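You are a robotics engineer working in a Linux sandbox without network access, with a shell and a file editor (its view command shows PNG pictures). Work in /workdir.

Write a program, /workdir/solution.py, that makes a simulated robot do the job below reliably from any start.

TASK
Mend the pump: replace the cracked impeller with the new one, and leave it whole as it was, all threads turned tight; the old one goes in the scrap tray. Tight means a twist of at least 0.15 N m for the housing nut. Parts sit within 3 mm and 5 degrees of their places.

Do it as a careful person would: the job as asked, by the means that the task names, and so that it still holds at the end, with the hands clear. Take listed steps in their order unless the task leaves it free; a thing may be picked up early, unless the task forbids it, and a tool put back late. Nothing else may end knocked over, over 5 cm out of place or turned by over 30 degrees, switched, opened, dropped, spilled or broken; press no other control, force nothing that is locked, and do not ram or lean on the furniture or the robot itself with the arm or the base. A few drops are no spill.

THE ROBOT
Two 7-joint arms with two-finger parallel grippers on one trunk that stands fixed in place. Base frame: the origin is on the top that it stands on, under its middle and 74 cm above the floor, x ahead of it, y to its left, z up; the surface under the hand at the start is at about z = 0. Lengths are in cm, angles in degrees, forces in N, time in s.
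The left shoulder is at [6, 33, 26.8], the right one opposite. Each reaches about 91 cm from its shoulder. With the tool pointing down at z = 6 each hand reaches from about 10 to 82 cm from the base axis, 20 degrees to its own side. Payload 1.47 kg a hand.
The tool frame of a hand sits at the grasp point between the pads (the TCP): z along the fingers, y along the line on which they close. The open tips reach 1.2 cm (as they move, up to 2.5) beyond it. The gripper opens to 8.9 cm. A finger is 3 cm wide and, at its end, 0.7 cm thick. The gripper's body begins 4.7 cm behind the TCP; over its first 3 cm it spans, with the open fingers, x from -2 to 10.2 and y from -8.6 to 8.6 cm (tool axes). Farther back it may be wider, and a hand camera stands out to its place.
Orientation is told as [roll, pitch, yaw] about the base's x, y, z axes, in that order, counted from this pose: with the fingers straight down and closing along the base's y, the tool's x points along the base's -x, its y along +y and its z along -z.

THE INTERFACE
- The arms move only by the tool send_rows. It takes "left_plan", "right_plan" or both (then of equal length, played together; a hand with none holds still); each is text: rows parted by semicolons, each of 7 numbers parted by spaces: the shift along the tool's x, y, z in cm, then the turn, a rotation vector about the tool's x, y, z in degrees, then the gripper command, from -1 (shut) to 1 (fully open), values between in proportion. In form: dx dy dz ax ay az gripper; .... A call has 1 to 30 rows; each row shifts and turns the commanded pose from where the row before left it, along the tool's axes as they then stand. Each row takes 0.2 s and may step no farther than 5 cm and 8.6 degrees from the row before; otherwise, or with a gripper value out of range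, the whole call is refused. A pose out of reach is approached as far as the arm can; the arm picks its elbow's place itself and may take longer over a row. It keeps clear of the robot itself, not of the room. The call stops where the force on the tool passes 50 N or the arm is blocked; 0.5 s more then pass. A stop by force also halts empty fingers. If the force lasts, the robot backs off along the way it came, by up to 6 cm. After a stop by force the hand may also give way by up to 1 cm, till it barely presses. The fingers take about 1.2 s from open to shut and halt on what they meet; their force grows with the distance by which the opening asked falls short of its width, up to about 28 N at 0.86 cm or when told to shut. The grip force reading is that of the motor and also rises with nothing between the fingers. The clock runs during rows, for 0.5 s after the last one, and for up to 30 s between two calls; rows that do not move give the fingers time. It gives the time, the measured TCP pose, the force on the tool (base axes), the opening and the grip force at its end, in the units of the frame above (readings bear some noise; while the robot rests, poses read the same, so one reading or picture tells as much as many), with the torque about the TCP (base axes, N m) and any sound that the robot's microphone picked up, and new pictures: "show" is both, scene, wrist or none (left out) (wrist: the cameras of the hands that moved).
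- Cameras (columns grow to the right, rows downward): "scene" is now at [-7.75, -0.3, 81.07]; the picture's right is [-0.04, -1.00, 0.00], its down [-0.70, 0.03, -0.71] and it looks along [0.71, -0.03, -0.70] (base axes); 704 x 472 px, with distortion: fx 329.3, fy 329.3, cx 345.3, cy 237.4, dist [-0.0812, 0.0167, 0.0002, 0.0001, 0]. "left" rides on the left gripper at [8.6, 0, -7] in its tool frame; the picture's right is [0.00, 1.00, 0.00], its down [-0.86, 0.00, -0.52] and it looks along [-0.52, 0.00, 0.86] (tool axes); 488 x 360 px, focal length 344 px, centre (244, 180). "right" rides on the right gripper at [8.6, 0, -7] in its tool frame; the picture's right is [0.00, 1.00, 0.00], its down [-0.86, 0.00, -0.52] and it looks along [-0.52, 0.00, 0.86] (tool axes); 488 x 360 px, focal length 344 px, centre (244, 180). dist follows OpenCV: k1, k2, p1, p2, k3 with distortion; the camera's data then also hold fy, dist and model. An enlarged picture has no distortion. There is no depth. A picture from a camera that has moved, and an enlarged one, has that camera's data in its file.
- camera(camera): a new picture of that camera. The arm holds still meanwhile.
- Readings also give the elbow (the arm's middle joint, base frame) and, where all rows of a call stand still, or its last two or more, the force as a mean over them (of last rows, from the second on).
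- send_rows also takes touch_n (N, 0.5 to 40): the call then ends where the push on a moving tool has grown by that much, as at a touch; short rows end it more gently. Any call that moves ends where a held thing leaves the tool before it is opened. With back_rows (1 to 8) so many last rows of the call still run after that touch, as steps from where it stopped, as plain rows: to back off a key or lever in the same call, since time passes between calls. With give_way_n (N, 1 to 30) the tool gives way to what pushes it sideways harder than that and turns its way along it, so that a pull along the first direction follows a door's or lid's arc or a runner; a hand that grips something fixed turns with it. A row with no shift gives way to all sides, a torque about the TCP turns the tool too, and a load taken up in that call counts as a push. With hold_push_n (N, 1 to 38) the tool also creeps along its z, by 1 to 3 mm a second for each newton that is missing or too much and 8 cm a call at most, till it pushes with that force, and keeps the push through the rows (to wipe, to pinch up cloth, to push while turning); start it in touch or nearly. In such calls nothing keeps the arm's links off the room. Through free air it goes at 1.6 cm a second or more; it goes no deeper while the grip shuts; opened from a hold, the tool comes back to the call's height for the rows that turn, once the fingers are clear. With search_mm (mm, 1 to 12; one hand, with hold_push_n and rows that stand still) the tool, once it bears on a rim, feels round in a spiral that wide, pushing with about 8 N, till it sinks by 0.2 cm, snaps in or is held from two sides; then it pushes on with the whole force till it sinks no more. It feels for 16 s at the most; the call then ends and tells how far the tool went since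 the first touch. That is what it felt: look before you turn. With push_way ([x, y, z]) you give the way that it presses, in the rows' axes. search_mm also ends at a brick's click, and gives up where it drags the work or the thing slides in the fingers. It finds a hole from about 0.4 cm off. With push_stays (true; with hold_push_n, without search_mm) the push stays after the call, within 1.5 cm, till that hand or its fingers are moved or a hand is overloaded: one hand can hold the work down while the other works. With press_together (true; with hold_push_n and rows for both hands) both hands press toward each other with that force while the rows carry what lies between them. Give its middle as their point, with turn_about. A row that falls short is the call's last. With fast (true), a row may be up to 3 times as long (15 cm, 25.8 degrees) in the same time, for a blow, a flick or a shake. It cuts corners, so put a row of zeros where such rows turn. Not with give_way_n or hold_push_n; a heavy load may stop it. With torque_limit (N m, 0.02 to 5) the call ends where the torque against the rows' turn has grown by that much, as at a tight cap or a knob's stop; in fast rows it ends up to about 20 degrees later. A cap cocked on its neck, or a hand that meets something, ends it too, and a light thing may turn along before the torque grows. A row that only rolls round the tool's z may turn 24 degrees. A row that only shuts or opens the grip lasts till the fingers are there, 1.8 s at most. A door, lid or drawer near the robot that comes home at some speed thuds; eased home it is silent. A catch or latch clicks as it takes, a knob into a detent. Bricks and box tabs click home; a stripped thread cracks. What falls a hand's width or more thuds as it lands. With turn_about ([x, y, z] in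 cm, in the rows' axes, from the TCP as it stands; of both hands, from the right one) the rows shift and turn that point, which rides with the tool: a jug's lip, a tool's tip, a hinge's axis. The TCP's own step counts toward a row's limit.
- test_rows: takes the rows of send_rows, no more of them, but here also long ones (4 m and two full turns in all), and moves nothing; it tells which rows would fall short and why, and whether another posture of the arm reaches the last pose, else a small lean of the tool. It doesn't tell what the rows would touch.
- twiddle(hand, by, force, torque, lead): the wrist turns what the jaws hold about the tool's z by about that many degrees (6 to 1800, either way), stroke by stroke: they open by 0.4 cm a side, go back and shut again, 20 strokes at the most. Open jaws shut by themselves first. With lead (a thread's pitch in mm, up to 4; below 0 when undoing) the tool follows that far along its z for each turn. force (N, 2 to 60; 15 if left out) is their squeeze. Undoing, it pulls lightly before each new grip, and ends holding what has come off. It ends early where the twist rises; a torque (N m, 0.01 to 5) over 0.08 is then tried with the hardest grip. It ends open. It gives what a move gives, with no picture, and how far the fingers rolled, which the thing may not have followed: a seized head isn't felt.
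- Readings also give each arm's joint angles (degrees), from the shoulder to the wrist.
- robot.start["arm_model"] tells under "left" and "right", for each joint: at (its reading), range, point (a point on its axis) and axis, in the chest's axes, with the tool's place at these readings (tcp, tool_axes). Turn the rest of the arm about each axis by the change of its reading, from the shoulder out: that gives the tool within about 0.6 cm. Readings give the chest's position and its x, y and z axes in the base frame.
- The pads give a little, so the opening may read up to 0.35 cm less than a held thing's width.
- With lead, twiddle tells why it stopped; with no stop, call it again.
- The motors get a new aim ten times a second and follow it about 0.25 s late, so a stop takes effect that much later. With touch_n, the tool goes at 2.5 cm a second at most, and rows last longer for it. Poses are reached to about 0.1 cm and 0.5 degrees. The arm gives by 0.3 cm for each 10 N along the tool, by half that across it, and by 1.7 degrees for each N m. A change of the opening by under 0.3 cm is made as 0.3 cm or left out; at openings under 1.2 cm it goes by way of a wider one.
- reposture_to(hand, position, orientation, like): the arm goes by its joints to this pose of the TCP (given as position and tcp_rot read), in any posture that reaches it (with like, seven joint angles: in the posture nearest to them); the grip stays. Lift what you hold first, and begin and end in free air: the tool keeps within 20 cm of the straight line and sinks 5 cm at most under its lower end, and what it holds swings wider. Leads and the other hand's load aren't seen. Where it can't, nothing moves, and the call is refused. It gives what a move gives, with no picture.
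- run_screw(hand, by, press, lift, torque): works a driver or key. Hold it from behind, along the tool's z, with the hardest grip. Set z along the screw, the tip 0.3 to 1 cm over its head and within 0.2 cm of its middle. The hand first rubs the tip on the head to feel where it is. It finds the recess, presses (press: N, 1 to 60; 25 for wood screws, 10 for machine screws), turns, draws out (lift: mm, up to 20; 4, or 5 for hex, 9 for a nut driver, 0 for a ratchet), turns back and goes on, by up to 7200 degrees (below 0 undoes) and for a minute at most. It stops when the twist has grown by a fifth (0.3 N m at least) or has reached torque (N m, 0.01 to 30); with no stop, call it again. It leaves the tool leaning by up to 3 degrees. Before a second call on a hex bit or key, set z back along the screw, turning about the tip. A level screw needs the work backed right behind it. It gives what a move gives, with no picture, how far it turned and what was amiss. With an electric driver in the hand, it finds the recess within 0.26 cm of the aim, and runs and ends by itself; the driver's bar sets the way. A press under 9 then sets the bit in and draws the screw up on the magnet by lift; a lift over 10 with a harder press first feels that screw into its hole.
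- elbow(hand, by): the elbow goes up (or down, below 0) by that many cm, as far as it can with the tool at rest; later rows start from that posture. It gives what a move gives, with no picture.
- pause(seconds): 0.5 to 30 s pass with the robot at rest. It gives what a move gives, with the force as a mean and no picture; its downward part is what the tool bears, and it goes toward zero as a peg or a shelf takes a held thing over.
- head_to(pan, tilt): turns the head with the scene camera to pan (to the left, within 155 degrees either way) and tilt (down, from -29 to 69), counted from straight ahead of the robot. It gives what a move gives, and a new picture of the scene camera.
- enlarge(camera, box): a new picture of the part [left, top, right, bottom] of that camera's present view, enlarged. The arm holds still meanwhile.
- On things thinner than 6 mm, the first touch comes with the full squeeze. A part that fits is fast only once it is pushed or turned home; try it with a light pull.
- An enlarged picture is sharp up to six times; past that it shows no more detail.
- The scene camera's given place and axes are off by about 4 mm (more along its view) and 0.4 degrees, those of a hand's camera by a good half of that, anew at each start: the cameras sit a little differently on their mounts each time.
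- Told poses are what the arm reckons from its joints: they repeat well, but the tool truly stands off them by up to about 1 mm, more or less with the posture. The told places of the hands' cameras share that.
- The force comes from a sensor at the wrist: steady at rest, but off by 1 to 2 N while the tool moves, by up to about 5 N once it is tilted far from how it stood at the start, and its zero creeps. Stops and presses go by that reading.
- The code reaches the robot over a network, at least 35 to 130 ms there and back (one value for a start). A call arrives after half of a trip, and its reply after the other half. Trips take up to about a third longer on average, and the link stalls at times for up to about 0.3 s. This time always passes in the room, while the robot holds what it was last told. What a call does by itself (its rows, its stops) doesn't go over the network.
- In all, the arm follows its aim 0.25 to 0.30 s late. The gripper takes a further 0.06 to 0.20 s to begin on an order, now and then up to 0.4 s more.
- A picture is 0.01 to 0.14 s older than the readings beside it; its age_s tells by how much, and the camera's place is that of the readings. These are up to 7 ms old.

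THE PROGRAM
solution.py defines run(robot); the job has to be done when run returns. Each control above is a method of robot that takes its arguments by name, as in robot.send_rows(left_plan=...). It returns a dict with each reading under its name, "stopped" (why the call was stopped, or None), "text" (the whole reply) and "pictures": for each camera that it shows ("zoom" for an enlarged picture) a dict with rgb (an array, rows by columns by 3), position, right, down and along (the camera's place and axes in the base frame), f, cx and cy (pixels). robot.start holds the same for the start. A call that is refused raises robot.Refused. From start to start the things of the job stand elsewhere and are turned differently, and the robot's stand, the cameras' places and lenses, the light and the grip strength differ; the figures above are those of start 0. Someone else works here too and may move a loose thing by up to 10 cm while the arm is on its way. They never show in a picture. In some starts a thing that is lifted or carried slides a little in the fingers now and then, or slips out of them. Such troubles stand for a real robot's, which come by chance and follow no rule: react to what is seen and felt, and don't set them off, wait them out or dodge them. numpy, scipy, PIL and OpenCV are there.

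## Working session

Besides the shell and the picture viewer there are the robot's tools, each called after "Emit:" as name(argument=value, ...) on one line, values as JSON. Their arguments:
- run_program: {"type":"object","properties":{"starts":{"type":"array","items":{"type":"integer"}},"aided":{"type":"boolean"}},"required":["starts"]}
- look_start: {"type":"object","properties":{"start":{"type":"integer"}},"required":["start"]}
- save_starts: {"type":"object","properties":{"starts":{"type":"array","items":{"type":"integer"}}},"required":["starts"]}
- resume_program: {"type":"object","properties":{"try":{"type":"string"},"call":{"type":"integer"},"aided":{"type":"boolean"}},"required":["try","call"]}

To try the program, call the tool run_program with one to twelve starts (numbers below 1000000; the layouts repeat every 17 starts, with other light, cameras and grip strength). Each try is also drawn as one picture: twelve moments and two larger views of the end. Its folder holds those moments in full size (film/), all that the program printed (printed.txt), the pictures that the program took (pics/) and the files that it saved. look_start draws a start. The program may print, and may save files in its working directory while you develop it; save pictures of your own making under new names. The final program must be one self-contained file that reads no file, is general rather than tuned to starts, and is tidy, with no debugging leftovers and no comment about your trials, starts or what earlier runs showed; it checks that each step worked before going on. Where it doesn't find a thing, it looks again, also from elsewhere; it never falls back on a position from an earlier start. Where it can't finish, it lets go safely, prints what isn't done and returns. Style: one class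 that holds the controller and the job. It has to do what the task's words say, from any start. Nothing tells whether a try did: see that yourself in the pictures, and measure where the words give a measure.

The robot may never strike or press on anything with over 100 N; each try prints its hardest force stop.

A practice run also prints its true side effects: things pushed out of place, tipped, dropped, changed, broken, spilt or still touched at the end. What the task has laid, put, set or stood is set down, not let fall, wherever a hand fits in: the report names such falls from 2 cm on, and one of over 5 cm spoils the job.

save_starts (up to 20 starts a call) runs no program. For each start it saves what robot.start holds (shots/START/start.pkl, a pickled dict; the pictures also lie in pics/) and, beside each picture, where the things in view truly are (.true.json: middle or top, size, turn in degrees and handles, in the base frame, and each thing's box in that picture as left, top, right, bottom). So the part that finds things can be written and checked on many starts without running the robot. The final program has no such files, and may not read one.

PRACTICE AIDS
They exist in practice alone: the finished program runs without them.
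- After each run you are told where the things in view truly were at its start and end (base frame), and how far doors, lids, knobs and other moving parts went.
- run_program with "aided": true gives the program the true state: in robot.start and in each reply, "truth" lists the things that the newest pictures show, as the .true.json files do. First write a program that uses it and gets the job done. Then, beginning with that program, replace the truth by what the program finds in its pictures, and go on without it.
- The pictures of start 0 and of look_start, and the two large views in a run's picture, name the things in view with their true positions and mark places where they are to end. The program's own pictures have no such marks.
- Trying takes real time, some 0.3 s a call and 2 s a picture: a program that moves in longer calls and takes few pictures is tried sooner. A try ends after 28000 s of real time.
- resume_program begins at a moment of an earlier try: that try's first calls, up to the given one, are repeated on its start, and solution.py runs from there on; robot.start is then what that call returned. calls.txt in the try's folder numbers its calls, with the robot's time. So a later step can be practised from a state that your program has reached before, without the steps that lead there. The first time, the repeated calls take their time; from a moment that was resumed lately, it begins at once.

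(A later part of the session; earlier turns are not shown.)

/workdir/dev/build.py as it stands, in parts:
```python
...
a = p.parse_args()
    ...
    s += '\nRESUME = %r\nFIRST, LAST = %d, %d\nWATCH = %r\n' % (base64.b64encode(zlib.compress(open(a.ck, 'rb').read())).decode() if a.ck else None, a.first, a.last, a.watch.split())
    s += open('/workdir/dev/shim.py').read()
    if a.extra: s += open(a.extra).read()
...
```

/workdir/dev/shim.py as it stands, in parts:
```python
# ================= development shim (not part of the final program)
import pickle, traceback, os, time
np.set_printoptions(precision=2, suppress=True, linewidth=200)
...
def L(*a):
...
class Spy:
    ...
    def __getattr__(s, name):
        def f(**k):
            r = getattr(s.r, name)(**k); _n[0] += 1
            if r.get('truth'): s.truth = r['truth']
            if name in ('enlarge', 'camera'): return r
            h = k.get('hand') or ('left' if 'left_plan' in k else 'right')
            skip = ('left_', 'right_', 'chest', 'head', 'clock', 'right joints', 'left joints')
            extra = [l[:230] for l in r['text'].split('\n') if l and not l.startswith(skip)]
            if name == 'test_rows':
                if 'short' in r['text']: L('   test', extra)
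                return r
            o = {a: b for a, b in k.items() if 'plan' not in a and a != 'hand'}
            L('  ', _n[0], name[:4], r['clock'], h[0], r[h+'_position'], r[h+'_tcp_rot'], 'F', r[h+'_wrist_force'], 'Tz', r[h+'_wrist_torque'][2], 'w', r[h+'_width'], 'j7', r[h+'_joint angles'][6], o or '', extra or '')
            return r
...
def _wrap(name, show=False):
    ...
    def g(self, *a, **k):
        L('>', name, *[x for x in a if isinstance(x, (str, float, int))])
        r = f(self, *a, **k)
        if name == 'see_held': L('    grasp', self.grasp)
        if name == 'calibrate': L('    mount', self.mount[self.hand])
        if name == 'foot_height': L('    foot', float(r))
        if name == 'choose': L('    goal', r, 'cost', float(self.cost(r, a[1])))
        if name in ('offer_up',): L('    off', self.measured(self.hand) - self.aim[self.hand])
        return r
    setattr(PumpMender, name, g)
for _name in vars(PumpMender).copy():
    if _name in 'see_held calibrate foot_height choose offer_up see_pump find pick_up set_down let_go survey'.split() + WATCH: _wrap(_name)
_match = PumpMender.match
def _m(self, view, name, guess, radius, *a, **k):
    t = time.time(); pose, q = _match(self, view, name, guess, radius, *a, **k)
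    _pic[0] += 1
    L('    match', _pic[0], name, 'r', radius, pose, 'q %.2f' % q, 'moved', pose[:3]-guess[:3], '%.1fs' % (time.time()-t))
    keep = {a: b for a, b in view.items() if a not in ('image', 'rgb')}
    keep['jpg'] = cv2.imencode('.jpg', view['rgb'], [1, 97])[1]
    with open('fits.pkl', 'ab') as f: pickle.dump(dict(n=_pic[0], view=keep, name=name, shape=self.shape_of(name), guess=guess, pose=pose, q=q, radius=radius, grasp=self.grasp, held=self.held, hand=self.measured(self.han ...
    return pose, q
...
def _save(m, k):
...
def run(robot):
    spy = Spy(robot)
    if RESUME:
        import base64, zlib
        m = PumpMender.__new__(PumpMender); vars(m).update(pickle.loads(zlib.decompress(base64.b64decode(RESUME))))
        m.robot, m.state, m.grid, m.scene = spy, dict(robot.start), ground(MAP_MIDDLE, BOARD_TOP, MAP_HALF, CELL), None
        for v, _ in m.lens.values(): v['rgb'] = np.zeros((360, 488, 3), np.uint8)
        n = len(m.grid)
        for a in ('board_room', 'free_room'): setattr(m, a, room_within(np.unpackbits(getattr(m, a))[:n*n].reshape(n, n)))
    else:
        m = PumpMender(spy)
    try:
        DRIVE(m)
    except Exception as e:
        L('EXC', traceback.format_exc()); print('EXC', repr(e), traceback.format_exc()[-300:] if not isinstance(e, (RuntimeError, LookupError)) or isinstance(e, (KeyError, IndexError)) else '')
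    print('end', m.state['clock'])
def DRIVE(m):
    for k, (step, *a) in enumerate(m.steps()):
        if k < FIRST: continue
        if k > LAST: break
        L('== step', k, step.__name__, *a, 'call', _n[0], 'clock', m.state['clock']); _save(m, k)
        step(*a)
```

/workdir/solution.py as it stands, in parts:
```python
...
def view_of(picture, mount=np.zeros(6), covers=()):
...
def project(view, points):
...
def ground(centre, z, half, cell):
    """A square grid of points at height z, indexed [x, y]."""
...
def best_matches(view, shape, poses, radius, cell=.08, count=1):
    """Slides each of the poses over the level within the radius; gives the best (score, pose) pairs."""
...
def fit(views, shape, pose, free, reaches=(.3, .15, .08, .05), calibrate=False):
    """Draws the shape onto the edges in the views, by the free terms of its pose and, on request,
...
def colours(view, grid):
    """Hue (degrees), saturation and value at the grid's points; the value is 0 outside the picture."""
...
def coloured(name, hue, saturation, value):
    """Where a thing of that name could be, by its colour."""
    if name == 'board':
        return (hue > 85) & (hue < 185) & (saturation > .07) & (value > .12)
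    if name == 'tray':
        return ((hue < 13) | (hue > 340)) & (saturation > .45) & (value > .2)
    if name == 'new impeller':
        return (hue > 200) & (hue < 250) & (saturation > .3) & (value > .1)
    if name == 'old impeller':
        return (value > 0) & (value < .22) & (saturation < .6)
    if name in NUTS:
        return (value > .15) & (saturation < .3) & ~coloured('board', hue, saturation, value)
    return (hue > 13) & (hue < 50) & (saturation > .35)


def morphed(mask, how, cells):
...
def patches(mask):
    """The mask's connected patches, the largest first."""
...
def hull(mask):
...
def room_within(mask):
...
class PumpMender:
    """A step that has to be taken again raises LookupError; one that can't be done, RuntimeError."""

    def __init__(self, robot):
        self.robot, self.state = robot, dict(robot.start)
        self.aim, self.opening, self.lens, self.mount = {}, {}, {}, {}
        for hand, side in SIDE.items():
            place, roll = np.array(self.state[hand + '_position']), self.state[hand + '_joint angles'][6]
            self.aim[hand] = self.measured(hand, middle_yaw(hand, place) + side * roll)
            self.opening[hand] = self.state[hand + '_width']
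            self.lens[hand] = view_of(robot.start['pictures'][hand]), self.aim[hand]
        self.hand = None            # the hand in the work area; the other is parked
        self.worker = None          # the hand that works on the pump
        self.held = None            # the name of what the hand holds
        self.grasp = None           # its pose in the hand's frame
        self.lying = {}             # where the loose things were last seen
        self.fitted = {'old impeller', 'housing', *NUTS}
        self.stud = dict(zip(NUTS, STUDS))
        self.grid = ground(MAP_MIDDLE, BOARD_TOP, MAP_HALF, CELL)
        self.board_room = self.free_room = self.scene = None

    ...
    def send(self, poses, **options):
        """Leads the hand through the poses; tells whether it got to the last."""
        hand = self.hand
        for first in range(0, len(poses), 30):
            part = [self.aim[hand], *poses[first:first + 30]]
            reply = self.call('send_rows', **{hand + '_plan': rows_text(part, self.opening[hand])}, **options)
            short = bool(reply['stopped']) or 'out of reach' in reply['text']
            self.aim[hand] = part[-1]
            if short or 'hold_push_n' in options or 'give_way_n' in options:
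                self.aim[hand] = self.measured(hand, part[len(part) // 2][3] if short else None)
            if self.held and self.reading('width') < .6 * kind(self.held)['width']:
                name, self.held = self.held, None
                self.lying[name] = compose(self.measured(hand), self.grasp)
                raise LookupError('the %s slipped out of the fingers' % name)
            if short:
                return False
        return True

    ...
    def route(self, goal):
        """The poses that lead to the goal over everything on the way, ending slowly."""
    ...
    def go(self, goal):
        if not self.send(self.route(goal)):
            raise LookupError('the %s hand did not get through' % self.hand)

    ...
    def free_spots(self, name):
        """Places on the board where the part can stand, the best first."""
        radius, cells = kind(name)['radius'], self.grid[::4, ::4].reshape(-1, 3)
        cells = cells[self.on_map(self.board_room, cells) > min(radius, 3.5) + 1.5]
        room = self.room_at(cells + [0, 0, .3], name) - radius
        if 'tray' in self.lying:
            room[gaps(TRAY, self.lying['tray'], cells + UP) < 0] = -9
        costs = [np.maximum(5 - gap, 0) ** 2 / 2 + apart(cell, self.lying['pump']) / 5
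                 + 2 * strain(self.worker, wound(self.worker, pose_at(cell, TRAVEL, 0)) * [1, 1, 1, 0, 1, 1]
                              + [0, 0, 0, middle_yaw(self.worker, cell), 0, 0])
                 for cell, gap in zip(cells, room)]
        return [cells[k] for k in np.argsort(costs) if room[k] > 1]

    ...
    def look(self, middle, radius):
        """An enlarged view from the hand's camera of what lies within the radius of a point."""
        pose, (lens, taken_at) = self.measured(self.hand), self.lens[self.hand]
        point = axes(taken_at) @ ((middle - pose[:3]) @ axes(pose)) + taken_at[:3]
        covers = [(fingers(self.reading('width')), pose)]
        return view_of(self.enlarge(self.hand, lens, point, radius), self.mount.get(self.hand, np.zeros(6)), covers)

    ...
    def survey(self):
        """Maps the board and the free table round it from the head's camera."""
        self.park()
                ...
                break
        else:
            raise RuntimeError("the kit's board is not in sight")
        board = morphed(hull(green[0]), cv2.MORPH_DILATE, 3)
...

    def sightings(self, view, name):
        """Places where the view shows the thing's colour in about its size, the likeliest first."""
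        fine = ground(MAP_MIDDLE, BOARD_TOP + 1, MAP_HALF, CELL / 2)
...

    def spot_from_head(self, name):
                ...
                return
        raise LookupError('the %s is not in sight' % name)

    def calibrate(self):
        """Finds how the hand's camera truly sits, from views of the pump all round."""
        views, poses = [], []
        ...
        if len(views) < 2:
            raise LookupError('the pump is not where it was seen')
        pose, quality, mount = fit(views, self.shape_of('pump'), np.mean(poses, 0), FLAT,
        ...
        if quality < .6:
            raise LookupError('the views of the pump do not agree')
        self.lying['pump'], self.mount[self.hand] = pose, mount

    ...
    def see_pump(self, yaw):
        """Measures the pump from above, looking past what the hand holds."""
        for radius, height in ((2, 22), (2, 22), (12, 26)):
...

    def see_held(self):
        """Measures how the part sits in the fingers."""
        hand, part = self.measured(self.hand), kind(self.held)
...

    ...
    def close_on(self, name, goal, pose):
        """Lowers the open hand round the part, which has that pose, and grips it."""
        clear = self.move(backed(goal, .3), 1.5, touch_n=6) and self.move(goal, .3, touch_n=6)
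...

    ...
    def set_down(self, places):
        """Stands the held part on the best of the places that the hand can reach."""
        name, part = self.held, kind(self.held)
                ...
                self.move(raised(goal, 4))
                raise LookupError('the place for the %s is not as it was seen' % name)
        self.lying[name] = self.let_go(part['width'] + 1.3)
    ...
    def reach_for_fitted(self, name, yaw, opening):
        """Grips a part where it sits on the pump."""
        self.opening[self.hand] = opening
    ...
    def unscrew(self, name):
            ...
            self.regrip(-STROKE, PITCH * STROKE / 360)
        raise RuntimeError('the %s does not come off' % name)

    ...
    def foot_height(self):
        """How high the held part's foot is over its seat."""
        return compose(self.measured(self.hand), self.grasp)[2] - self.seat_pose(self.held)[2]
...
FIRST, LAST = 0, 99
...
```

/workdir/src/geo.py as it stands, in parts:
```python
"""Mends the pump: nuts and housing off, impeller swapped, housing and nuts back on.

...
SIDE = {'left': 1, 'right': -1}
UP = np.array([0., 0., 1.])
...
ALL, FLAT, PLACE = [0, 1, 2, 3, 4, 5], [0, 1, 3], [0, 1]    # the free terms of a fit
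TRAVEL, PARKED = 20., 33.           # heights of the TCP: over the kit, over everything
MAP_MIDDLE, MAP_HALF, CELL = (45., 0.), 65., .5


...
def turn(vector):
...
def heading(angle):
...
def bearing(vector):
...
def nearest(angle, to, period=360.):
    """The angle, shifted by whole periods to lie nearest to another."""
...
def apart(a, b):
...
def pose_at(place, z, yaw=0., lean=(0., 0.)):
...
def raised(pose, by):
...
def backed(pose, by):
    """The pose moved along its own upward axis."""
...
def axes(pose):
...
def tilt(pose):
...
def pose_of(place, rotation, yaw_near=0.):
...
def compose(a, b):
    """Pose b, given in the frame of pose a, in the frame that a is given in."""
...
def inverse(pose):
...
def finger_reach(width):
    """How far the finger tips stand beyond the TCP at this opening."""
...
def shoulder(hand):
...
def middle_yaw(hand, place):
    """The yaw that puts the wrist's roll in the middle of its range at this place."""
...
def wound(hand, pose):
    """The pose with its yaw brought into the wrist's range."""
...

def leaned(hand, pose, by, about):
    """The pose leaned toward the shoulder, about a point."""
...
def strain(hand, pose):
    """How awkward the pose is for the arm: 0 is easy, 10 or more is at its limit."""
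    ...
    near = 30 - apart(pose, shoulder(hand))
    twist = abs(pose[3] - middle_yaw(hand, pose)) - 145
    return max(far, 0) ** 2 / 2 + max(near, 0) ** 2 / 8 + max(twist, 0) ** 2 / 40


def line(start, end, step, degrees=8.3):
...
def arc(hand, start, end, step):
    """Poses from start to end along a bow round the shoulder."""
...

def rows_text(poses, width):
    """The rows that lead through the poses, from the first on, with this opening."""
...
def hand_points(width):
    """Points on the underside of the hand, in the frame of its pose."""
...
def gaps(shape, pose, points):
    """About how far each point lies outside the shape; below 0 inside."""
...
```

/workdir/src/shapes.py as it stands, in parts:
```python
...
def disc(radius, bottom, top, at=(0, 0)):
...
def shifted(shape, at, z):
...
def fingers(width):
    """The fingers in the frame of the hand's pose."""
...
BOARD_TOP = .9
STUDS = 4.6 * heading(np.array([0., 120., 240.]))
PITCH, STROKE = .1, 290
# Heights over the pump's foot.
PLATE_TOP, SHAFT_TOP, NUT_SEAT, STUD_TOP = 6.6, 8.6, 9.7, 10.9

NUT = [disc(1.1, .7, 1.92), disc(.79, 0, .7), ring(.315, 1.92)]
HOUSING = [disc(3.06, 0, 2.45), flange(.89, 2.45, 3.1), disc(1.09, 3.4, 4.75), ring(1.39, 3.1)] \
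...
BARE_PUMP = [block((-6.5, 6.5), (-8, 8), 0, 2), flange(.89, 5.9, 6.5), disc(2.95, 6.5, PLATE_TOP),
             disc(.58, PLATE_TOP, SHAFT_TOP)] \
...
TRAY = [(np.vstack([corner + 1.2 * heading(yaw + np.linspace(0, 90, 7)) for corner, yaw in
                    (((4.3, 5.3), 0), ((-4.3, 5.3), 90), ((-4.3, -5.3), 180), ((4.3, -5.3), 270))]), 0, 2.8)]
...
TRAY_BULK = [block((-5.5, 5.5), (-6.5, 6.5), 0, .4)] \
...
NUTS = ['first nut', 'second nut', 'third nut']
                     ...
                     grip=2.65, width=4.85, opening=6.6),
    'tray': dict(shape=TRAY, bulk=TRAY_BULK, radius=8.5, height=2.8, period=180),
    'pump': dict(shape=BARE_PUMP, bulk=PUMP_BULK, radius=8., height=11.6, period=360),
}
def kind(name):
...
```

View /tmp/m.png

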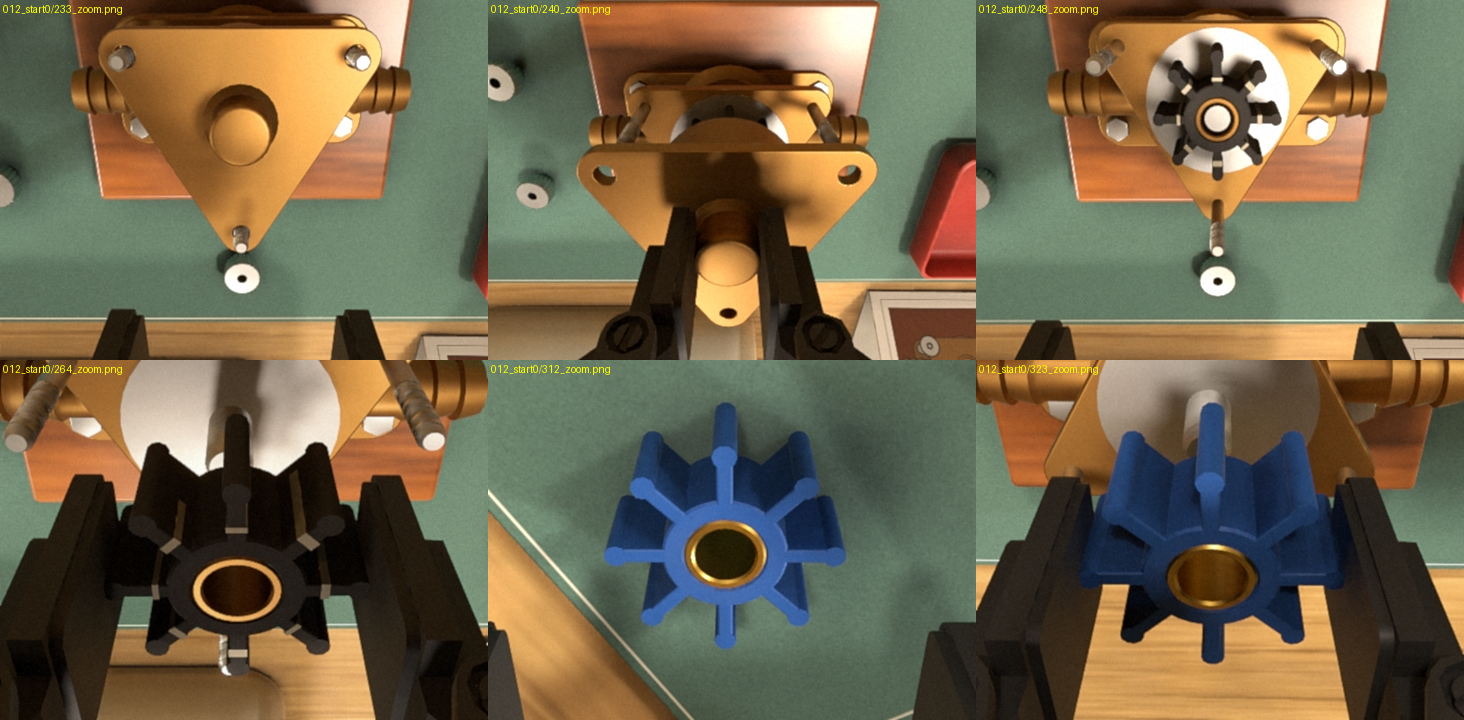

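```bash
cd /workdir && cp -r src /tmp/src_v1 && python3 - <<'E'
import re
g = open('src/geo.py').read()
g = g.replace('''MAP_MIDDLE, MAP_HALF, CELL = (45., 0.), 65., .5
''', '''OPEN_PLACE = (32., 0.)              # ahead of the trunk, where either hand can turn freely
ROLL = 145                          # how far the wrist rolls to either side of its middle
MAP_MIDDLE, MAP_HALF, CELL = (45., 0.), 65., .5
ATTEMPTS = 8
''')
g = g.replace('''def leaned(hand''', '''def carried_to(hand, pose, place, z):
    """An upright pose at that place with about the same roll of the wrist."""
    roll = np.clip(pose[3] - middle_yaw(hand, pose), -ROLL, ROLL)
    return pose_at(place, z, middle_yaw(hand, place) + roll)


def spun(pose, by, about):
    """The pose turned about the upright through a point."""
    rotation = turn([0, 0, by])
    return pose_of(about[:3] + rotation @ (pose[:3] - about[:3]), rotation @ axes(pose), pose[3] + by)


def leaned(hand''')
g = g.replace('''    twist = abs(pose[3] - middle_yaw(hand, pose)) - 145
    return max(far, 0) ** 2 / 2 + max(near, 0) ** 2 / 8 + max(twist, 0) ** 2 / 40
''', '''    twist = abs(pose[3] - middle_yaw(hand, pose)) - ROLL
    camera = pose[:3] + axes(pose) @ [-9, 0, 8]
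    cramp = 22 - min(apart(camera, post) for post in (*map(shoulder, SIDE), (0, 0)))
    return np.maximum([far, near, twist, cramp], 0) ** 2 @ [1 / 2, 1 / 8, 1 / 40, 1 / 12]


def place_strain(hand, place):
    """How awkward it is for the arm to reach down to the place."""
    return min(strain(hand, pose_at(place, 10, middle_yaw(hand, place) + roll)) for roll in (-90, 0, 90))
''')
g = g.replace('''def rows_text(''', '''def route(hand, start, goal, step):
    """Poses from start to goal that pass over the kit and end slowly."""
    near, poses = backed(goal, .3), [start]
    if apart(start, goal) > 2 or abs(start[3] - goal[3]) > 20:
        up, over = (backed(pose, max(0, TRAVEL - pose[2]) / axes(pose)[2, 2]) for pose in (start, near))
        poses += line(start, up, step)
        if abs(up[2] - over[2]) > 8:
            low = min(up, over, key=lambda pose: pose[2])
            inward = max(0, apart(low, shoulder(hand)) - 50) * heading(middle_yaw(hand, low))
            poses += arc(hand, up, pose_at(low[:2] + inward, max(up[2], over[2]), low[3]), step)
        poses += arc(hand, poses[-1], over, step)
    return poses[1:] + line(poses[-1], near, step) + [goal, goal]


def rows_text(''')
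open('src/geo.py','w').write(g)
s = open('src/shapes.py').read()
s = s.replace('PITCH, STROKE = .1, 290\n', 'PITCH = .1\n')
s = s.replace('''NUT = [disc(1.1''', '''# Twists on a nut in N m: it bears on the housing, it is surely tight, it has had enough.
SNUG, TIGHT, ENOUGH = .1, .185, .24

NUT = [disc(1.1''')
s = s.replace("radius=8.5, height=2.8, period=180)", "radius=8.5, height=2.8, period=180, opening=8.9)").replace("height=11.6, period=360)", "height=11.6, period=360, opening=8.9)")
open('src/shapes.py','w').write(s)
E
cat > src/job.py <<'E'
# ---------------------------------------------------------------- the controller and the job

class PumpMender:
    """A step that has to be taken again raises LookupError; one that can't be done, RuntimeError."""

    def __init__(self, robot):
        self.robot, self.state = robot, dict(robot.start)
        self.aim, self.opening, self.lens, self.mount = {}, {}, {}, {}
        for hand, side in SIDE.items():
            place, roll = np.array(self.state[hand + '_position']), self.state[hand + '_joint angles'][6]
            self.aim[hand] = self.measured(hand, middle_yaw(hand, place) + side * roll)
            self.opening[hand] = self.state[hand + '_width']
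            self.lens[hand] = view_of(robot.start['pictures'][hand]), self.aim[hand]
        self.hand = None            # the hand in the work area; the other is parked
        self.worker = None          # the hand that works on the pump
        self.held = None            # the name of what the hand holds
        self.grasp = None           # its pose in the hand's frame
        self.lying = {}             # where the loose things were last seen
        self.fitted = {'old impeller', 'housing', *NUTS}
        self.stud = dict(zip(NUTS, STUDS))
        self.veer = 0               # turns the preferred yaw, so that each attempt comes from another side
        self.grid = ground(MAP_MIDDLE, BOARD_TOP, MAP_HALF, CELL)
        self.board_room = self.free_room = self.scene = None

    # ---- moving

    def call(self, control, **arguments):
        reply = getattr(self.robot, control)(**arguments)
        self.state.update(reply)
        return reply

    def measured(self, hand, yaw_near=None):
        rotation = Rotation.from_euler('xyz', self.state[hand + '_tcp_rot'], degrees=True).as_matrix()
        return pose_of(np.array(self.state[hand + '_position'], float), rotation,
                       self.aim[hand][3] if yaw_near is None else yaw_near)

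    def reading(self, name):
        return np.array(self.state[self.hand + '_' + name])

    @property
    def pose(self):
        return self.aim[self.hand]

    @property
    def held_pose(self):
        return compose(self.measured(self.hand), self.grasp)

    def send(self, poses, **options):
        """Leads the hand through the poses; tells whether it got to the last."""
        hand = self.hand
        for first in range(0, len(poses), 30):
            part = [self.pose, *poses[first:first + 30]]
            reply = self.call('send_rows', **{hand + '_plan': rows_text(part, self.opening[hand])}, **options)
            short = bool(reply['stopped']) or 'out of reach' in reply['text']
            self.aim[hand] = self.measured(hand, part[len(part) // 2][3]) if short else part[-1]
            if self.held and self.reading('width') < .6 * kind(self.held)['width']:
                self.lose(self.held, self.held_pose, 'slipped out of the fingers')
            if short:
                return False
        return True

    def lose(self, name, pose, how):
        """Notes that the part is no longer where it was taken to be."""
        self.held, self.lying[name] = None, pose
        self.fitted.discard(name)
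        raise LookupError('the %s %s' % (name, how))

    def move(self, goal, step=3., **options):
        return self.send(line(self.pose, goal, step), **options)

    def push(self, rise):
        """A small step up or down that gives way to what pushes the hand sideways; gives the upward force."""
        self.move(self.pose + [*(.015 * self.reading('wrist_force')[:2]), rise, 0, 0, 0], .15)
        return self.reading('wrist_force')[2]

    def roll_to(self, yaw, degrees=23.9, **options):
        return self.send(line(self.pose, pose_at(self.pose, self.pose[2], yaw, self.pose[4:]), 1, degrees), **options)

    def grip(self, width):
        self.opening[self.hand] = width
        self.send([self.pose])
        return float(self.reading('width'))

    def reaches(self, poses):
        poses = [self.pose, *poses]
        poses = [poses[k] for k in np.linspace(0, len(poses) - 1, min(len(poses), 25)).round().astype(int)]
        plan = {self.hand + '_plan': rows_text(poses, self.opening[self.hand])}
        return 'short' not in self.robot.test_rows(**plan)['text']

    def way_to(self, goal):
        """Poses that lead to the goal, if need be by way of a place with room to turn; None if there are none."""
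        hand, step = self.hand, 3. if self.held else 4.5
        before, after = (carried_to(hand, pose, OPEN_PLACE, TRAVEL + 5) for pose in (self.pose, goal))
        detour = route(hand, self.pose, before, step) + line(before, after, step) + route(hand, after, goal, step)
        return next(filter(self.reaches, (route(hand, self.pose, goal, step), detour)), None)

    def try_go(self, goal):
        poses = self.way_to(goal)
        if not poses or not self.send(poses):
            return False
        self.aim[self.hand] = goal + .7 * (self.measured(self.hand) - goal)
        return True

    def go(self, goal):
        if not self.try_go(goal):
            raise LookupError('the %s hand did not get through' % self.hand)

    def park(self):
        if self.hand:
            place = shoulder(self.hand)[:2] + 30 * heading(50 * SIDE[self.hand])
            self.go(carried_to(self.hand, self.pose, place, PARKED))

    def use(self, hand):
        if hand != self.hand:
            self.park()
            self.hand = hand
        if hand not in self.mount:
            self.calibrate()

    # ---- choosing places

    def on_map(self, layer, points):
        cells = np.round((np.asarray(points)[..., :2] - self.grid[0, 0, :2]) / CELL).astype(int)
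        return layer[tuple(np.moveaxis(np.clip(cells, 0, len(layer) - 1), -1, 0))]

    def ground_at(self, points):
        return np.where(self.on_map(self.board_room, points) > 0, BOARD_TOP, 0.)

    def room_at(self, points, but):
        return np.min([np.full(len(points), 50.)] + [gaps(kind(name)['bulk'], pose, points)
                                                     for name, pose in self.lying.items() if name != but], 0)

    def cost(self, goal, name):
        """How badly the hand fits there when it is opened for the named thing."""
        points = hand_points(kind(name)['opening']) @ axes(goal).T + goal[:3]
        tight = np.maximum(1.2 - self.room_at(points, name), 0) ** 2 \
            + np.maximum(2 - self.on_map(self.free_room, points), 0) * (points[:, 2] < 28) / 4 \
            + np.maximum(self.ground_at(points) + .1 - points[:, 2], 0) * 10
        return tight.sum() + strain(self.hand, goal) + tilt(goal) / 10

    def choose(self, goals, name, yaw=None, extra=0.):
        """The best of the goals that the hand can reach, or None. It prefers that yaw, else the present one."""
        goals = [wound(self.hand, goal) for goal in goals]
        yaw = (self.pose[3] if yaw is None else yaw) + self.veer
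        costs = np.array([self.cost(goal, name) + abs(goal[3] - yaw) / 300 for goal in goals]) + extra
        return next((goals[k] for k in np.argsort(costs)[:15] if costs[k] < 25 and self.way_to(goals[k])), None)

    def hands_for(self, place):
        """The hands that might reach the place, the fitter first."""
        if self.held:
            return [self.hand]
        costs = {hand: place_strain(hand, place) + 3 * (hand != self.worker) for hand in SIDE}
        return [hand for hand in sorted(SIDE, key=costs.get) if costs[hand] < min(costs.values()) + 40]

    def free_spots(self, name):
        """Places on the board where the part can stand, the best first."""
        radius, cells = kind(name)['radius'], self.grid[::4, ::4].reshape(-1, 3)
        cells = cells[(self.on_map(self.board_room, cells) > min(radius, 3.5) + 1.5)
                      & (self.on_map(self.free_room, cells) > radius + 1)]
        room = self.room_at(cells + [0, 0, .3], name) - radius
        if 'tray' in self.lying:
            room[gaps(TRAY, self.lying['tray'], cells + UP) < 0] = 0
        costs = [np.maximum(5 - gap, 0) ** 2 / 2 + apart(cell, self.lying['pump']) / 5
                 + sum(place_strain(hand, cell) for hand in (self.hand, self.worker))
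                 for cell, gap in zip(cells, room)]
        return [cells[k] for k in np.argsort(costs) if room[k] > 1]

    # ---- looking

    def look(self, middle, radius):
        """An enlarged view from the hand's camera of what lies within the radius of a point."""
        pose, (lens, taken_at) = self.measured(self.hand), self.lens[self.hand]
        point = axes(taken_at) @ ((middle - pose[:3]) @ axes(pose)) + taken_at[:3]
        return view_of(self.enlarge(self.hand, lens, point, radius), self.mount.get(self.hand, np.zeros(6)),
                       [(fingers(self.reading('width')), pose)])

    def look_at(self, name, guess, radius):
        """A view of where the thing may be, which knows what stands in the way."""
        part = kind(name)
        view = self.look(backed(guess, .6 * part['height'])[:3], part['radius'] + radius)
        if self.held and name != self.held:
            view['covers'].append((kind(self.held)['shape'], self.held_pose))
        if name == 'pump':
            view['covers'] += [(kind(other)['bulk'], self.seat_pose(other))
                               for other in self.fitted if 'impeller' in other]
        elif name != 'tray' and 'tray' in self.lying:
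            view['covers'].append((TRAY_BULK[1:], self.lying['tray']))
        return view

    def enlarge(self, camera, view, point, radius):
        size = np.array(view['rgb'].shape[1::-1]) / 2
        half = size * np.clip(view['f'] * radius / np.linalg.norm(point - view['eye']) / size[1], 1 / 6, 1)
        middle = np.clip(project(view, point), half, 2 * size - half)
        box = [int(round(edge)) for edge in (*(middle - half), *(middle + half))]
        return self.call('enlarge', camera=camera, box=box)['pictures']['zoom']

    def shape_of(self, name):
        if name != 'pump':
            return kind(name)['shape']
        parts = [part for part in sorted(self.fitted) if 'impeller' not in part]
        return BARE_PUMP + [prism for part in parts for prism in shifted(kind(part)['shape'], *self.seat(part))]

    def seat(self, name):
        return (self.stud[name], NUT_SEAT) if name in NUTS else (np.zeros(2), PLATE_TOP)

    def seat_pose(self, name):
        return compose(self.lying['pump'], pose_at(*self.seat(name)))

    def match(self, view, name, guesses, radius, swing=360, free=FLAT):
        """The pose of the named thing near one of the guesses, and the share of its edges that confirm it."""
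        shape, part = self.shape_of(name), kind(name)
        step, extent = 20 / min(part['radius'], 5), radius + part['radius']
        count = min(swing, part['period'] / 2) // step
        best = guesses[0], 0.
        for guess in guesses:
            poses = [guess + [0, 0, 0, yaw, 0, 0] for yaw in np.arange(-count, count + 1) * step]
            for _, pose in best_matches(view, shape, poses, radius, .06 if extent < 5 else .1 if extent < 12 else .16)[:3]:
                best = max(best, fit([view], shape, pose, free)[:2], key=lambda found: found[1])
            if best[1] > .88:
                break
        return best

    def survey(self):
        """Maps the board and the free table round it from the head's camera."""
        self.park()
        for head in (None, (0, 60), (0, 42), (35, 55), (-35, 55)):
            reply = self.call('head_to', pan=head[0], tilt=head[1]) if head else self.call('camera', camera='scene')
            self.scene = view_of(reply['pictures']['scene'])
            hue, saturation, value = seen = colours(self.scene, self.grid)
            green = patches(morphed(coloured('board', *seen), cv2.MORPH_OPEN, 3))
            if green and green[0].sum() * CELL ** 2 > 700:
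                break
        else:
            raise RuntimeError("the kit's board is not in sight")
        board = morphed(hull(green[0]), cv2.MORPH_DILATE, 3)
        rim = morphed(board, cv2.MORPH_DILATE, 17) & ~board & (value > 0)
        table = (np.abs(hue - np.median(hue[rim])) < 9) & (saturation > .65 * np.median(saturation[rim]))
        free = morphed(table | morphed(board, cv2.MORPH_DILATE, 5), cv2.MORPH_CLOSE, 3)
        for patch in patches(~free):
            free |= patch & (patch.sum() * CELL ** 2 < 100)
        free = next(patch for patch in patches(free) if patch[board].any())
        self.board_room, self.free_room = room_within(board), room_within(free | (self.grid[..., 0] < 14))

    def sightings(self, view, name):
        """Places where the view shows the thing's colour in about its size, the likeliest first."""
        fine = ground(MAP_MIDDLE, BOARD_TOP + 1, MAP_HALF, CELL / 2)
        mask = coloured(name, *colours(view, fine))
        mask &= self.on_map(self.board_room if name == 'pump' else self.free_room, fine) > 0
        mask = morphed(morphed(mask, cv2.MORPH_CLOSE, 3), cv2.MORPH_OPEN, 7 if name == 'pump' else 3)
        area, found = np.pi * kind(name)['radius'] ** 2, []
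        for patch in patches(mask):
            share = patch.sum() * (CELL / 2) ** 2 / area
            if .04 < share < 4:
                found.append((abs(np.log(share)), fine[patch].mean(0)))
        return [place for _, place in sorted(found, key=lambda item: item[0])]

    def spot_from_head(self, name):
        """Finds the pump or the tray in the head's camera; tells whether it did."""
        for place in self.sightings(self.scene, name)[:3]:
            view = view_of(self.enlarge('scene', self.scene, place, 15))
            pose, quality = self.match(view, name, [pose_at(place, BOARD_TOP)], 7)
            if quality > .35:
                self.lying[name] = pose
                return True
        return False

    def find_pump(self):
        self.survey()
        if not self.spot_from_head('pump'):
            self.call('head_to', pan=self.veer / 5, tilt=55)
            raise LookupError('the pump is not in sight')

    def calibrate(self):
        """Finds how the hand's camera truly sits, from views of the pump all round."""
        views, poses = [], []
        self.opening[self.hand] = 8.9
        turns = np.linspace(-135, 135, 6) + middle_yaw(self.hand, self.lying['pump'])
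        for k, yaw in enumerate(turns if self.pose[3] < turns.mean() else turns[::-1]):
            pump = self.lying['pump']
            if self.try_go(pose_at(pump[:2] + 2.5 * heading(yaw + 90 * (k % 3 - 1)), TRAVEL + 3 * (k % 2), yaw)):
                view = self.look_at('pump', pump, 0)
                pose, quality = self.match(view, 'pump', [pump], 3, 12)
                if quality > .4:
                    views, poses, self.lying['pump'] = views + [view], poses + [pose], pose
        if len(views) > 2:
            pose, quality, mount = fit(views, self.shape_of('pump'), np.mean(poses, 0), FLAT,
                                       (.5, .3, .15, .08, .05), calibrate=True)
            if quality > .6:
                self.lying['pump'], self.mount[self.hand] = pose, mount
                return
        self.find_pump()
        raise LookupError('the views of the pump do not agree')

    def see_pump(self, yaw):
        """Measures the pump from above, looking past what the hand holds."""
        for radius, height in ((2, 22), (12, 27), (2, 22)):
            pump = self.lying['pump']
            self.go(pose_at(pump[:2] + 3 * heading(yaw), height, yaw))
            pose, quality = self.match(self.look_at('pump', pump, radius - 2), 'pump', [pump], radius, 4 * radius)
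            if quality > .6:
                self.lying['pump'] = pose
                if radius == 2:
                    return
        self.find_pump()
        raise LookupError('the pump is not where it was seen')

    def see_held(self):
        """Measures how the part sits in the fingers."""
        guess = self.held_pose
        pose, quality = self.match(self.look_at(self.held, guess, 1.2), self.held,
                                   [raised(guess, by) for by in (0, -.5, .5)], .8, 10, ALL)
        if quality > .6:
            self.grasp = compose(inverse(self.measured(self.hand)), pose)

    def see_fitted(self, name):
        """The part's pose on or just over its seat, or None."""
        seat = self.seat_pose(name)
        pose, quality = self.match(self.look_at(name, seat, 1.5), name,
                                   [raised(seat, by) for by in (0, .6, 1.2, 1.9)], .6, free=ALL)
        return pose if quality > .6 and apart(pose, seat) < .6 and tilt(pose) < 10 else None

    def see_lying(self, name, guess, radius):
        """Measures a loose thing near the guess; tells whether it is there."""
        view = self.look_at(name, guess, radius + .5)
        if 'impeller' in name:
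            leans = [guess[4:], *(17 * heading(np.arange(0, 360, 60)))]
            pose, quality = self.match(view, name, [pose_at(guess, guess[2], guess[3], lean) for lean in leans],
                                       radius, free=ALL)
        else:
            pose, quality = self.match(view, name, [guess], radius)
        taken = any(apart(pose, at) < 1 for other, at in self.lying.items() if other in NUTS and other != name)
        if quality > .7 and not taken:
            self.lying[name] = pose
        return quality > .7 and not taken

    def inspect(self, name, place, yaw):
        """Takes a hand's camera over the place to look for the thing there."""
        guess = pose_at(place, self.ground_at(place), yaw)
        for hand in self.hands_for(guess):
            self.use(hand)
            goal = self.choose([leaned(hand, pose_at(guess, guess[2] + 15, yaw), by, guess[:3])
                                for yaw in range(0, 360, 30) for by in (-15, 0, 15, 30)], name)
            if goal is not None:
                if not self.held:
                    self.opening[hand] = 8.9
                self.go(goal)
                return self.see_lying(name, guess, 3)
        return False

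    def look_round(self, name, last):
        """Looks for the thing to all sides from over the pump, first toward where it was."""
        pump = self.lying['pump']
        for yaw in bearing(last[:2] - pump[:2]) + self.veer + np.array([0, 60, -60, 120, -120, 180]):
            if self.try_go(wound(self.hand, pose_at(pump, 28, yaw))):
                view = view_of(self.call('camera', camera=self.hand)['pictures'][self.hand], self.mount[self.hand])
                for place in self.sightings(view, name)[:4]:
                    if self.see_lying(name, pose_at(place, self.ground_at(place), last[3]), 2 + kind(name)['radius'] / 2):
                        return True
        return False

    def find(self, name):
        """Finds a loose thing: where it was, else from over the pump, else from the head."""
        known = name in self.lying
        last = self.lying.pop(name, pose_at((0, 0), 0))
        if known and apart(last, self.lying['pump']) < 7 and name != 'tray':
            self.use(self.worker)
            self.see_pump(self.work_yaw(name, range(0, 360, 30)))
            if self.see_fitted(name) is not None:
                self.fitted.add(name)
                raise LookupError('the %s is on the pump' % name)
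        if known and self.inspect(name, last, last[3]):
            return
        self.use(self.hand if self.held else self.worker)
        if self.look_round(name, last):
            return
        self.survey()
        if not any(self.inspect(name, place, last[3]) for place in self.sightings(self.scene, name)[:3]):
            raise LookupError('the %s is not in sight' % name)

    # ---- taking and putting

    def close_on(self, name, goal, pose):
        """Lowers the open hand round the part, which has that pose, and grips it."""
        clear = self.move(backed(goal, .3), 1.5, touch_n=6) and self.move(goal, .3, touch_n=6)
        if not clear or abs(self.grip(0) - kind(name)['width']) > .35:
            self.grip(kind(name)['opening'])
            self.move(backed(goal, 5))
            self.lose(name, pose, 'was missed by the fingers')
        self.held, self.grasp = name, compose(inverse(self.measured(self.hand)), pose)
        self.grasp[1] = 0

    def pick_up(self, name):
        if self.held == name:
            return
        self.find(name)
        part, pose = kind(name), self.lying[name]
        yaws = range(0, 360, 45 if 'impeller' in name else 20)
        for hand in self.hands_for(pose):
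            self.use(hand)
            holds = [pose_at((0, 0), part['grip'], yaw) for yaw in yaws]
            at_seat = [strain(hand, wound(hand, compose(self.seat_pose(name), hold))) for hold in holds]
            leans = (-20, -10, 0, 10, 20)
            goal = self.choose([leaned(hand, compose(pose, hold), by, backed(pose, part['height'] / 2)[:3])
                                for hold in holds for by in leans], name,
                               extra=np.repeat(at_seat, len(leans)) * (name == 'housing' and hand == self.worker))
            if goal is not None:
                break
        else:
            raise LookupError('no hand finds a way to the %s' % name)
        self.opening[hand] = part['opening']
        self.go(backed(goal, 5.5))
        if not self.see_lying(name, pose, 1) or apart(self.lying[name], pose) > 1:
            raise LookupError('the %s is not where it was seen' % name)
        goal += np.r_[self.lying[name][:3] - pose[:3], 0, 0, 0]
        self.go(backed(goal, 4))
        self.close_on(name, goal, self.lying[name])
        del self.lying[name]
        self.move(raised(goal, 3), 1)

    def let_go(self, opening):
        pose, self.held = self.held_pose, None
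        self.grip(opening)
        self.move(backed(self.pose, 4.5), 1.5)
        return pose

    def set_down(self, places):
        """Stands the held part on the best of the places that the hand can reach."""
        name, part = self.held, kind(self.held)
        self.see_held()
        holds = [compose(pose_at(place, place[2], yaw), inverse(self.grasp))
                 for place in places for yaw in range(0, 360, 30)]
        leans = (0, 10, 20, 30) if 'impeller' in name else (0,)
        goal = self.choose([raised(leaned(self.hand, hold, by, compose(hold, self.grasp)[:3]),
                                   part['radius'] * np.sin(np.radians(by))) for hold in holds for by in leans], name)
        if goal is None:
            raise LookupError('the %s hand finds no place for the %s' % (self.hand, name))
        self.go(raised(goal, 5.5))
        if self.move(raised(goal, 1), .5, touch_n=2.5) and not self.move(raised(goal, -1.5), .1, touch_n=2):
            self.lying[name] = self.let_go(part['width'] + 1.3)
        else:
            self.move(raised(goal, 5.5))
            self.free_room[np.linalg.norm(self.grid[..., :2] - goal[:2], axis=2) < 5] = 0
            raise LookupError('the place for the %s is not as it was seen' % name)

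    def set_aside(self):
        self.set_down(self.free_spots(self.held)[:4])

    def fetch(self, name):
        """Gets the part squarely into the working hand."""
        self.pick_up(name)
        self.see_held()
        if self.hand != self.worker or tilt(self.grasp) > 6:
            self.set_aside()
            self.pick_up(name)

    # ---- working on the pump

    def work_yaw(self, name, turns, extra=0.):
        """The hand's best yaw at the part's seat, of these turns from the pump's."""
        seat = self.seat_pose(name)
        goal = self.choose([pose_at(seat, seat[2] + kind(name)['grip'], seat[3] + by) for by in turns],
                           'pump', middle_yaw(self.hand, seat), extra)
        if goal is None:
            raise LookupError('the %s hand finds no way to the pump' % self.hand)
        return goal[3]

    def grip_yaw(self, name):
        """The hand's yaw for a fitted part: by the impeller, the fingers have to pass between the studs."""
        if 'impeller' in name:
            return self.work_yaw(name, range(0, 360, 60), np.array([0, 4, 4] * 2))
        return self.work_yaw(name, range(0, 360, 20))

    def grip_fitted(self, name):
        """Grips a part where it sits on the pump."""
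        self.use(self.worker)
        self.opening[self.hand] = kind(name)['width'] + 1.5
        yaw = self.grip_yaw(name)
        self.see_pump(yaw)
        seat = self.seat_pose(name)
        goal = pose_at(seat, seat[2] + kind(name)['grip'], yaw)
        self.go(raised(goal, 5))
        seen = self.see_fitted(name)
        if seen is None and not self.veer:
            raise LookupError('the %s is not seen on the pump' % name)
        gap = 0 if seen is None or seen[2] - seat[2] < .2 else seen[2] - seat[2]
        self.go(raised(goal, gap + 3))
        self.close_on(name, raised(goal, gap), raised(seat, gap))

    def foot_height(self):
        """How high the held part's foot is over its seat."""
        return self.held_pose[2] - self.seat_pose(self.held)[2]

    def roll_range(self):
        """The least and the greatest yaw that the hand can roll to from here."""
        pose, middle = self.pose, middle_yaw(self.hand, self.pose)
        return [next((yaw for yaw in np.linspace(middle + way * ROLL, pose[3], 10)
                      if self.reaches(line(pose, pose_at(pose, pose[2], yaw + 6 * way), 1, 12))), pose[3])
                for way in (-1, 1)]

    def regrip(self, yaw, rise):
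        """Opens the fingers round the nut, rolls them to that yaw and grips it anew. Gives the idle twist."""
        name, self.held = self.held, None
        self.grip(3.2)
        self.move(pose_at(self.seat_pose(name), self.pose[2] + rise, self.pose[3]))
        self.roll_to(yaw)
        idle = self.twist()
        self.held = name
        self.grasp = pose_at((0, 0), self.grasp[2])
        self.grip(0)
        return idle

    def twist(self):
        self.send([self.pose] * 3)
        return float(self.reading('wrist_torque')[2])

    def unscrew(self, name):
        """Turns the held nut until a light pull lifts it off its stud."""
        low, high = self.roll_range()
        rise = 0
        for _ in range(40):
            self.regrip(low, rise)
            self.roll_to(high)
            start, rise = self.pose, PITCH * (self.pose[3] - low) / 360
            if self.foot_height() + rise > .5:
                if self.move(raised(start, 1.2), .15, touch_n=6):
                    return
                self.move(start)
            if self.foot_height() > 1.5:
                break
        self.let_go(3.4)
        raise LookupError('the %s does not come off' % name)

    def pull_off(self, name):
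        """Draws the held part straight up until it is free."""
        start = self.pose
        for _ in range(20):
            force = self.push(.3)
            if self.foot_height() > 2.6 or force < -44:
                break
        if force < -8:
            self.move(start, .2, touch_n=40)
            self.let_go(kind(name)['opening'])
            raise LookupError('the %s does not come off' % name)

    def take_off(self, name):
        """Gets the part off the pump and into the hand."""
        if name in self.fitted:
            if not self.held:
                self.grip_fitted(name)
            if name in NUTS:
                self.unscrew(name)
            else:
                self.pull_off(name)
            self.fitted.remove(name)
        self.pick_up(name)

    def put_on(self, name, entry, sunk):
        """Lines the part up over its seat at the entry height and lowers it until it bears below the other."""
        self.fetch(name)
        if name == 'housing':
            yaw = self.work_yaw(name, np.array([0, 120, 240]) - self.grasp[3], np.array([0, 6, 6]))
        else:
            yaw = self.grip_yaw(name)
        self.see_pump(yaw)
        for height in (entry + 2.5, entry + .8, entry):
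            self.see_held()
            target = raised(self.seat_pose(name), height)
            target[3] = nearest(target[3], yaw + self.grasp[3], {'housing': 120, 'new impeller': 15}.get(name, 1))
            grasp = self.grasp if tilt(self.grasp) > 2.5 else pose_at(self.grasp, self.grasp[2], self.grasp[3])
            over = compose(target, inverse(grasp))
            self.go(over)
        for shift in [(0, 0), *(radius * heading(angle) for radius in (.1, .22) for angle in range(0, 360, 60))]:
            self.move(over + [*shift, 0, 0, 0, 0], .3)
            if self.move(raised(self.pose, -entry - .4), .1, touch_n=2 if name in NUTS else 4):
                break
            if self.foot_height() < sunk:
                self.fitted.add(name)
                return
            self.move(raised(self.pose, over[2] - self.pose[2]), .3)
        self.move(raised(over, 3))
        raise LookupError('the %s does not find its seat' % name)

    def check_seated(self, name):
        """Makes sure that the part sits home; if it doesn't, it is taken off for another attempt."""
        for _ in range(2):
            self.opening[self.hand] = 8.9
            self.see_pump(self.work_yaw(name, range(0, 360, 30)))
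            seat = self.seat_pose(name)
            self.go(pose_at(seat, seat[2] + kind(name)['grip'] + 4.5, self.pose[3]))
            seen = self.see_fitted(name)
            if seen is not None and seen[2] - seat[2] < .25:
                return
            self.veer += 70
        self.take_off(name)
        raise LookupError('the %s did not sit home' % name)

    def press_home(self, name):
        """Presses the part down with the shut finger tips."""
        seat = self.seat_pose(name)
        over = pose_at(seat, seat[2] + kind(name)['height'] + finger_reach(0) + 2.5, self.pose[3])
        self.go(over)
        self.grip(0)
        if not self.move(raised(over, -3), .15, touch_n=4):
            for _ in range(25):
                if self.push(-.25) > 36:
                    break
        self.move(over, .5)

    def run_down(self, name):
        """Turns the held nut down until it bears on the housing."""
        low, high = self.roll_range()
        axis = self.held_pose
        for yaw in (min(high, max(self.pose[3], low + 150)), low):
            by = yaw - self.pose[3]
            self.send([spun(self.pose, part, axis) for part in np.linspace(0, by, int(abs(by) / 8) + 2)[1:]],
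                      torque_limit=.2)
        rise = -PITCH * 150 / 360
        for _ in range(40):
            idle = self.regrip(high, rise)
            self.roll_to(low, 16, torque_limit=.2)
            rise = -PITCH * (high - self.pose[3]) / 360
            if self.twist() - idle > SNUG or self.pose[3] > low + 10:
                if self.tighten(low, high):
                    return
            if self.foot_height() < -.5:
                break
        self.let_go(3.4)
        raise LookupError('the %s does not get tight' % name)

    def tighten(self, low, high):
        """Turns the nut on in small steps while feeling the twist; tells whether it is tight."""
        idle, most = self.regrip(high, 0), 0
        for yaw in np.arange(high - 8, max(low, high - 130), -8):
            self.roll_to(yaw)
            most = max(most, self.twist() - idle)
            if most > ENOUGH:
                break
        return most > TIGHT

    # ---- the job

    def get_ready(self):
        for self.hand in SIDE:
            self.park()
        self.find_pump()
        self.spot_from_head('tray')
        for place in self.sightings(self.scene, 'new impeller')[:1]:
            self.lying['new impeller'] = pose_at(place, self.ground_at(place))
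        self.worker = min(SIDE, key=lambda hand: max(
            abs(apart(self.lying[name], shoulder(hand)) - 48) for name in ('pump', 'tray') if name in self.lying))
        self.use(self.worker)

    def remove(self, name):
        self.take_off(name)
        self.set_aside()

    def scrap(self, name):
        self.take_off(name)
        self.find('tray')
        tray = self.lying['tray']
        self.set_down([tray[:3] + .4 * UP])
        if not self.see_lying(name, pose_at(self.lying[name], tray[2] + .4, self.lying[name][3]), 2):
            self.find(name)
        if gaps(TRAY, tray, self.lying[name][None, :3] * [1, 1, 0] + (tray[2] + 1.4) * UP)[0] > -1.3:
            raise LookupError('the %s is not in the tray' % name)

    def fit_impeller(self, name):
        if name not in self.fitted:
            self.put_on(name, 2.5, 2.25)
            for _ in range(20):
                if self.push(-.25) > 36 or self.foot_height() < .15:
                    break
            self.move(self.measured(self.hand), .3)
            self.let_go(6.4)
        self.press_home(name)
        self.check_seated(name)

    def fit_housing(self, name):
        if name not in self.fitted:
            self.put_on(name, 2.8, .3)
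            self.let_go(4.4)
        self.check_seated(name)

    def screw_on(self, name):
        if name not in self.fitted:
            self.put_on(name, 1.7, .9)
        elif not self.held:
            self.grip_fitted(name)
        self.run_down(name)
        self.let_go(3.4)
        self.check_seated(name)

    def steps(self):
        return [('find the kit', self.get_ready)] \
            + [('take off the ' + name, self.remove, name) for name in (*NUTS, 'housing')] \
            + [('put the old impeller in the scrap tray', self.scrap, 'old impeller'),
               ('fit the new impeller', self.fit_impeller, 'new impeller'),
               ('put the housing back', self.fit_housing, 'housing')] \
            + [('screw the %s tight' % name, self.screw_on, name) for name in NUTS] \
            + [('take the hands clear', self.park)]

    def attempt(self, task, step, *arguments):
        """Takes the step, again if it goes wrong; tells whether it got done."""
        for count in range(ATTEMPTS):
            self.veer = 55 * ((count + 1) // 2) * (-1) ** count
            try:
                step(*arguments)
                return True
            except (LookupError, self.robot.Refused) as trouble:
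                print('To %s: %s.' % (task, trouble))
            except RuntimeError as trouble:
                print('To %s: %s.' % (task, trouble))
                break
        return False

    def withdraw(self):
        """Lets go of what the hand holds where it is safe, and takes the hand clear."""
        if self.held in self.fitted:
            self.let_go(kind(self.held)['opening'])
        elif self.held:
            self.set_aside()
        self.park()

    def mend(self):
        steps = self.steps()
        while steps and self.attempt(*steps[0]):
            steps.pop(0)
        if steps:
            self.attempt('let go and withdraw', self.withdraw)
            print('Not done: %s.' % '; '.join(step[0] for step in steps))
        else:
            print('The pump is mended.')


def run(robot):
    PumpMender(robot).mend()
E
python3 - <<'E'
s = open('/workdir/dev/shim.py').read()
s = s.replace("skip = ('left_', 'right_', 'chest', 'head', 'clock', 'right joints', 'left joints')", "skip = ('left_', 'right_', 'chest', 'head', 'clock', 'right joints', 'left joints', 'stops so far')")
s = s.replace("extra = [l[:230] for l", "extra = [l.replace('the force on the tool changed by as much as was asked; the commanded pose now lies on the row', 'TOUCH|').split('|')[0][:200] for l")
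s = s.replace("if name == 'choose': L('    goal', r, 'cost', float(self.cost(r, a[1])))", "if name == 'choose': L('    goal', r, 'cost', float(self.cost(r, a[1])) if r is not None else '')\n        if name in ('roll_range', 'tighten', 'see_fitted'): L('    ->', name, np.array(r))")
s = s.replace("        if name in ('offer_up',): L('    off', self.measured(self.hand) - self.aim[self.hand])\n", "")
s = s.replace("'see_held calibrate foot_height choose offer_up see_pump find pick_up set_down let_go survey'", "'see_held calibrate choose put_on see_pump find pick_up set_down let_go survey roll_range tighten see_fitted look_round inspect check_seated press_home run_down unscrew pull_off'")
s = s.replace('''def _m(self, view, name, guess, radius, *a, **k):
    t = time.time(); pose, q = _match(self, view, name, guess, radius, *a, **k)''', '''def _m(self, view, name, guesses, radius, *a, **k):
    t = time.time(); pose, q = _match(self, view, name, guesses, radius, *a, **k); guess = guesses[0]''')
s = s.replace("'j7', r[h+'_joint angles'][6], o or ''", "'j7', r[h+'_joint angles'][6], ('foot %.2f' % (compose(pose_of(np.array(r[h+'_position']), Rotation.from_euler('xyz', r[h+'_tcp_rot'], degrees=True).as_matrix()), s.m.grasp)[2] - s.m.seat_pose(s.m.held)[2])) if s.m and s.m.held else '', o or ''")
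s = s.replace("    try:\n        DRIVE(m)", "    spy.m = m\n    try:\n        DRIVE(m)")
s = s[:s.index('def DRIVE(m):')] + '''_print = print
def print(*a):
    _print(*a); L('PRINT', *a)
    e = sys.exc_info()[1]
    if isinstance(e, (KeyError, IndexError)): _print(traceback.format_exc()[-500:])
def DRIVE(m):
    for k, step in enumerate(m.steps()):
        if k < FIRST: continue
        if k > LAST: break
        L('== step', k, step[0], 'call', _n[0], 'clock', m.state['clock']); _save(m, k)
        if not m.attempt(*step): print('GAVE UP', k); break
'''
s = s.replace('import pickle, traceback, os, time', 'import pickle, traceback, os, time, sys')
open('/workdir/dev/shim.py','w').write(s)
E
cd /workdir && python3 dev/build.py && python3 -m pyflakes solution.py 2>&1 | head
```

```text
python3.13: No module named pyflakes
```

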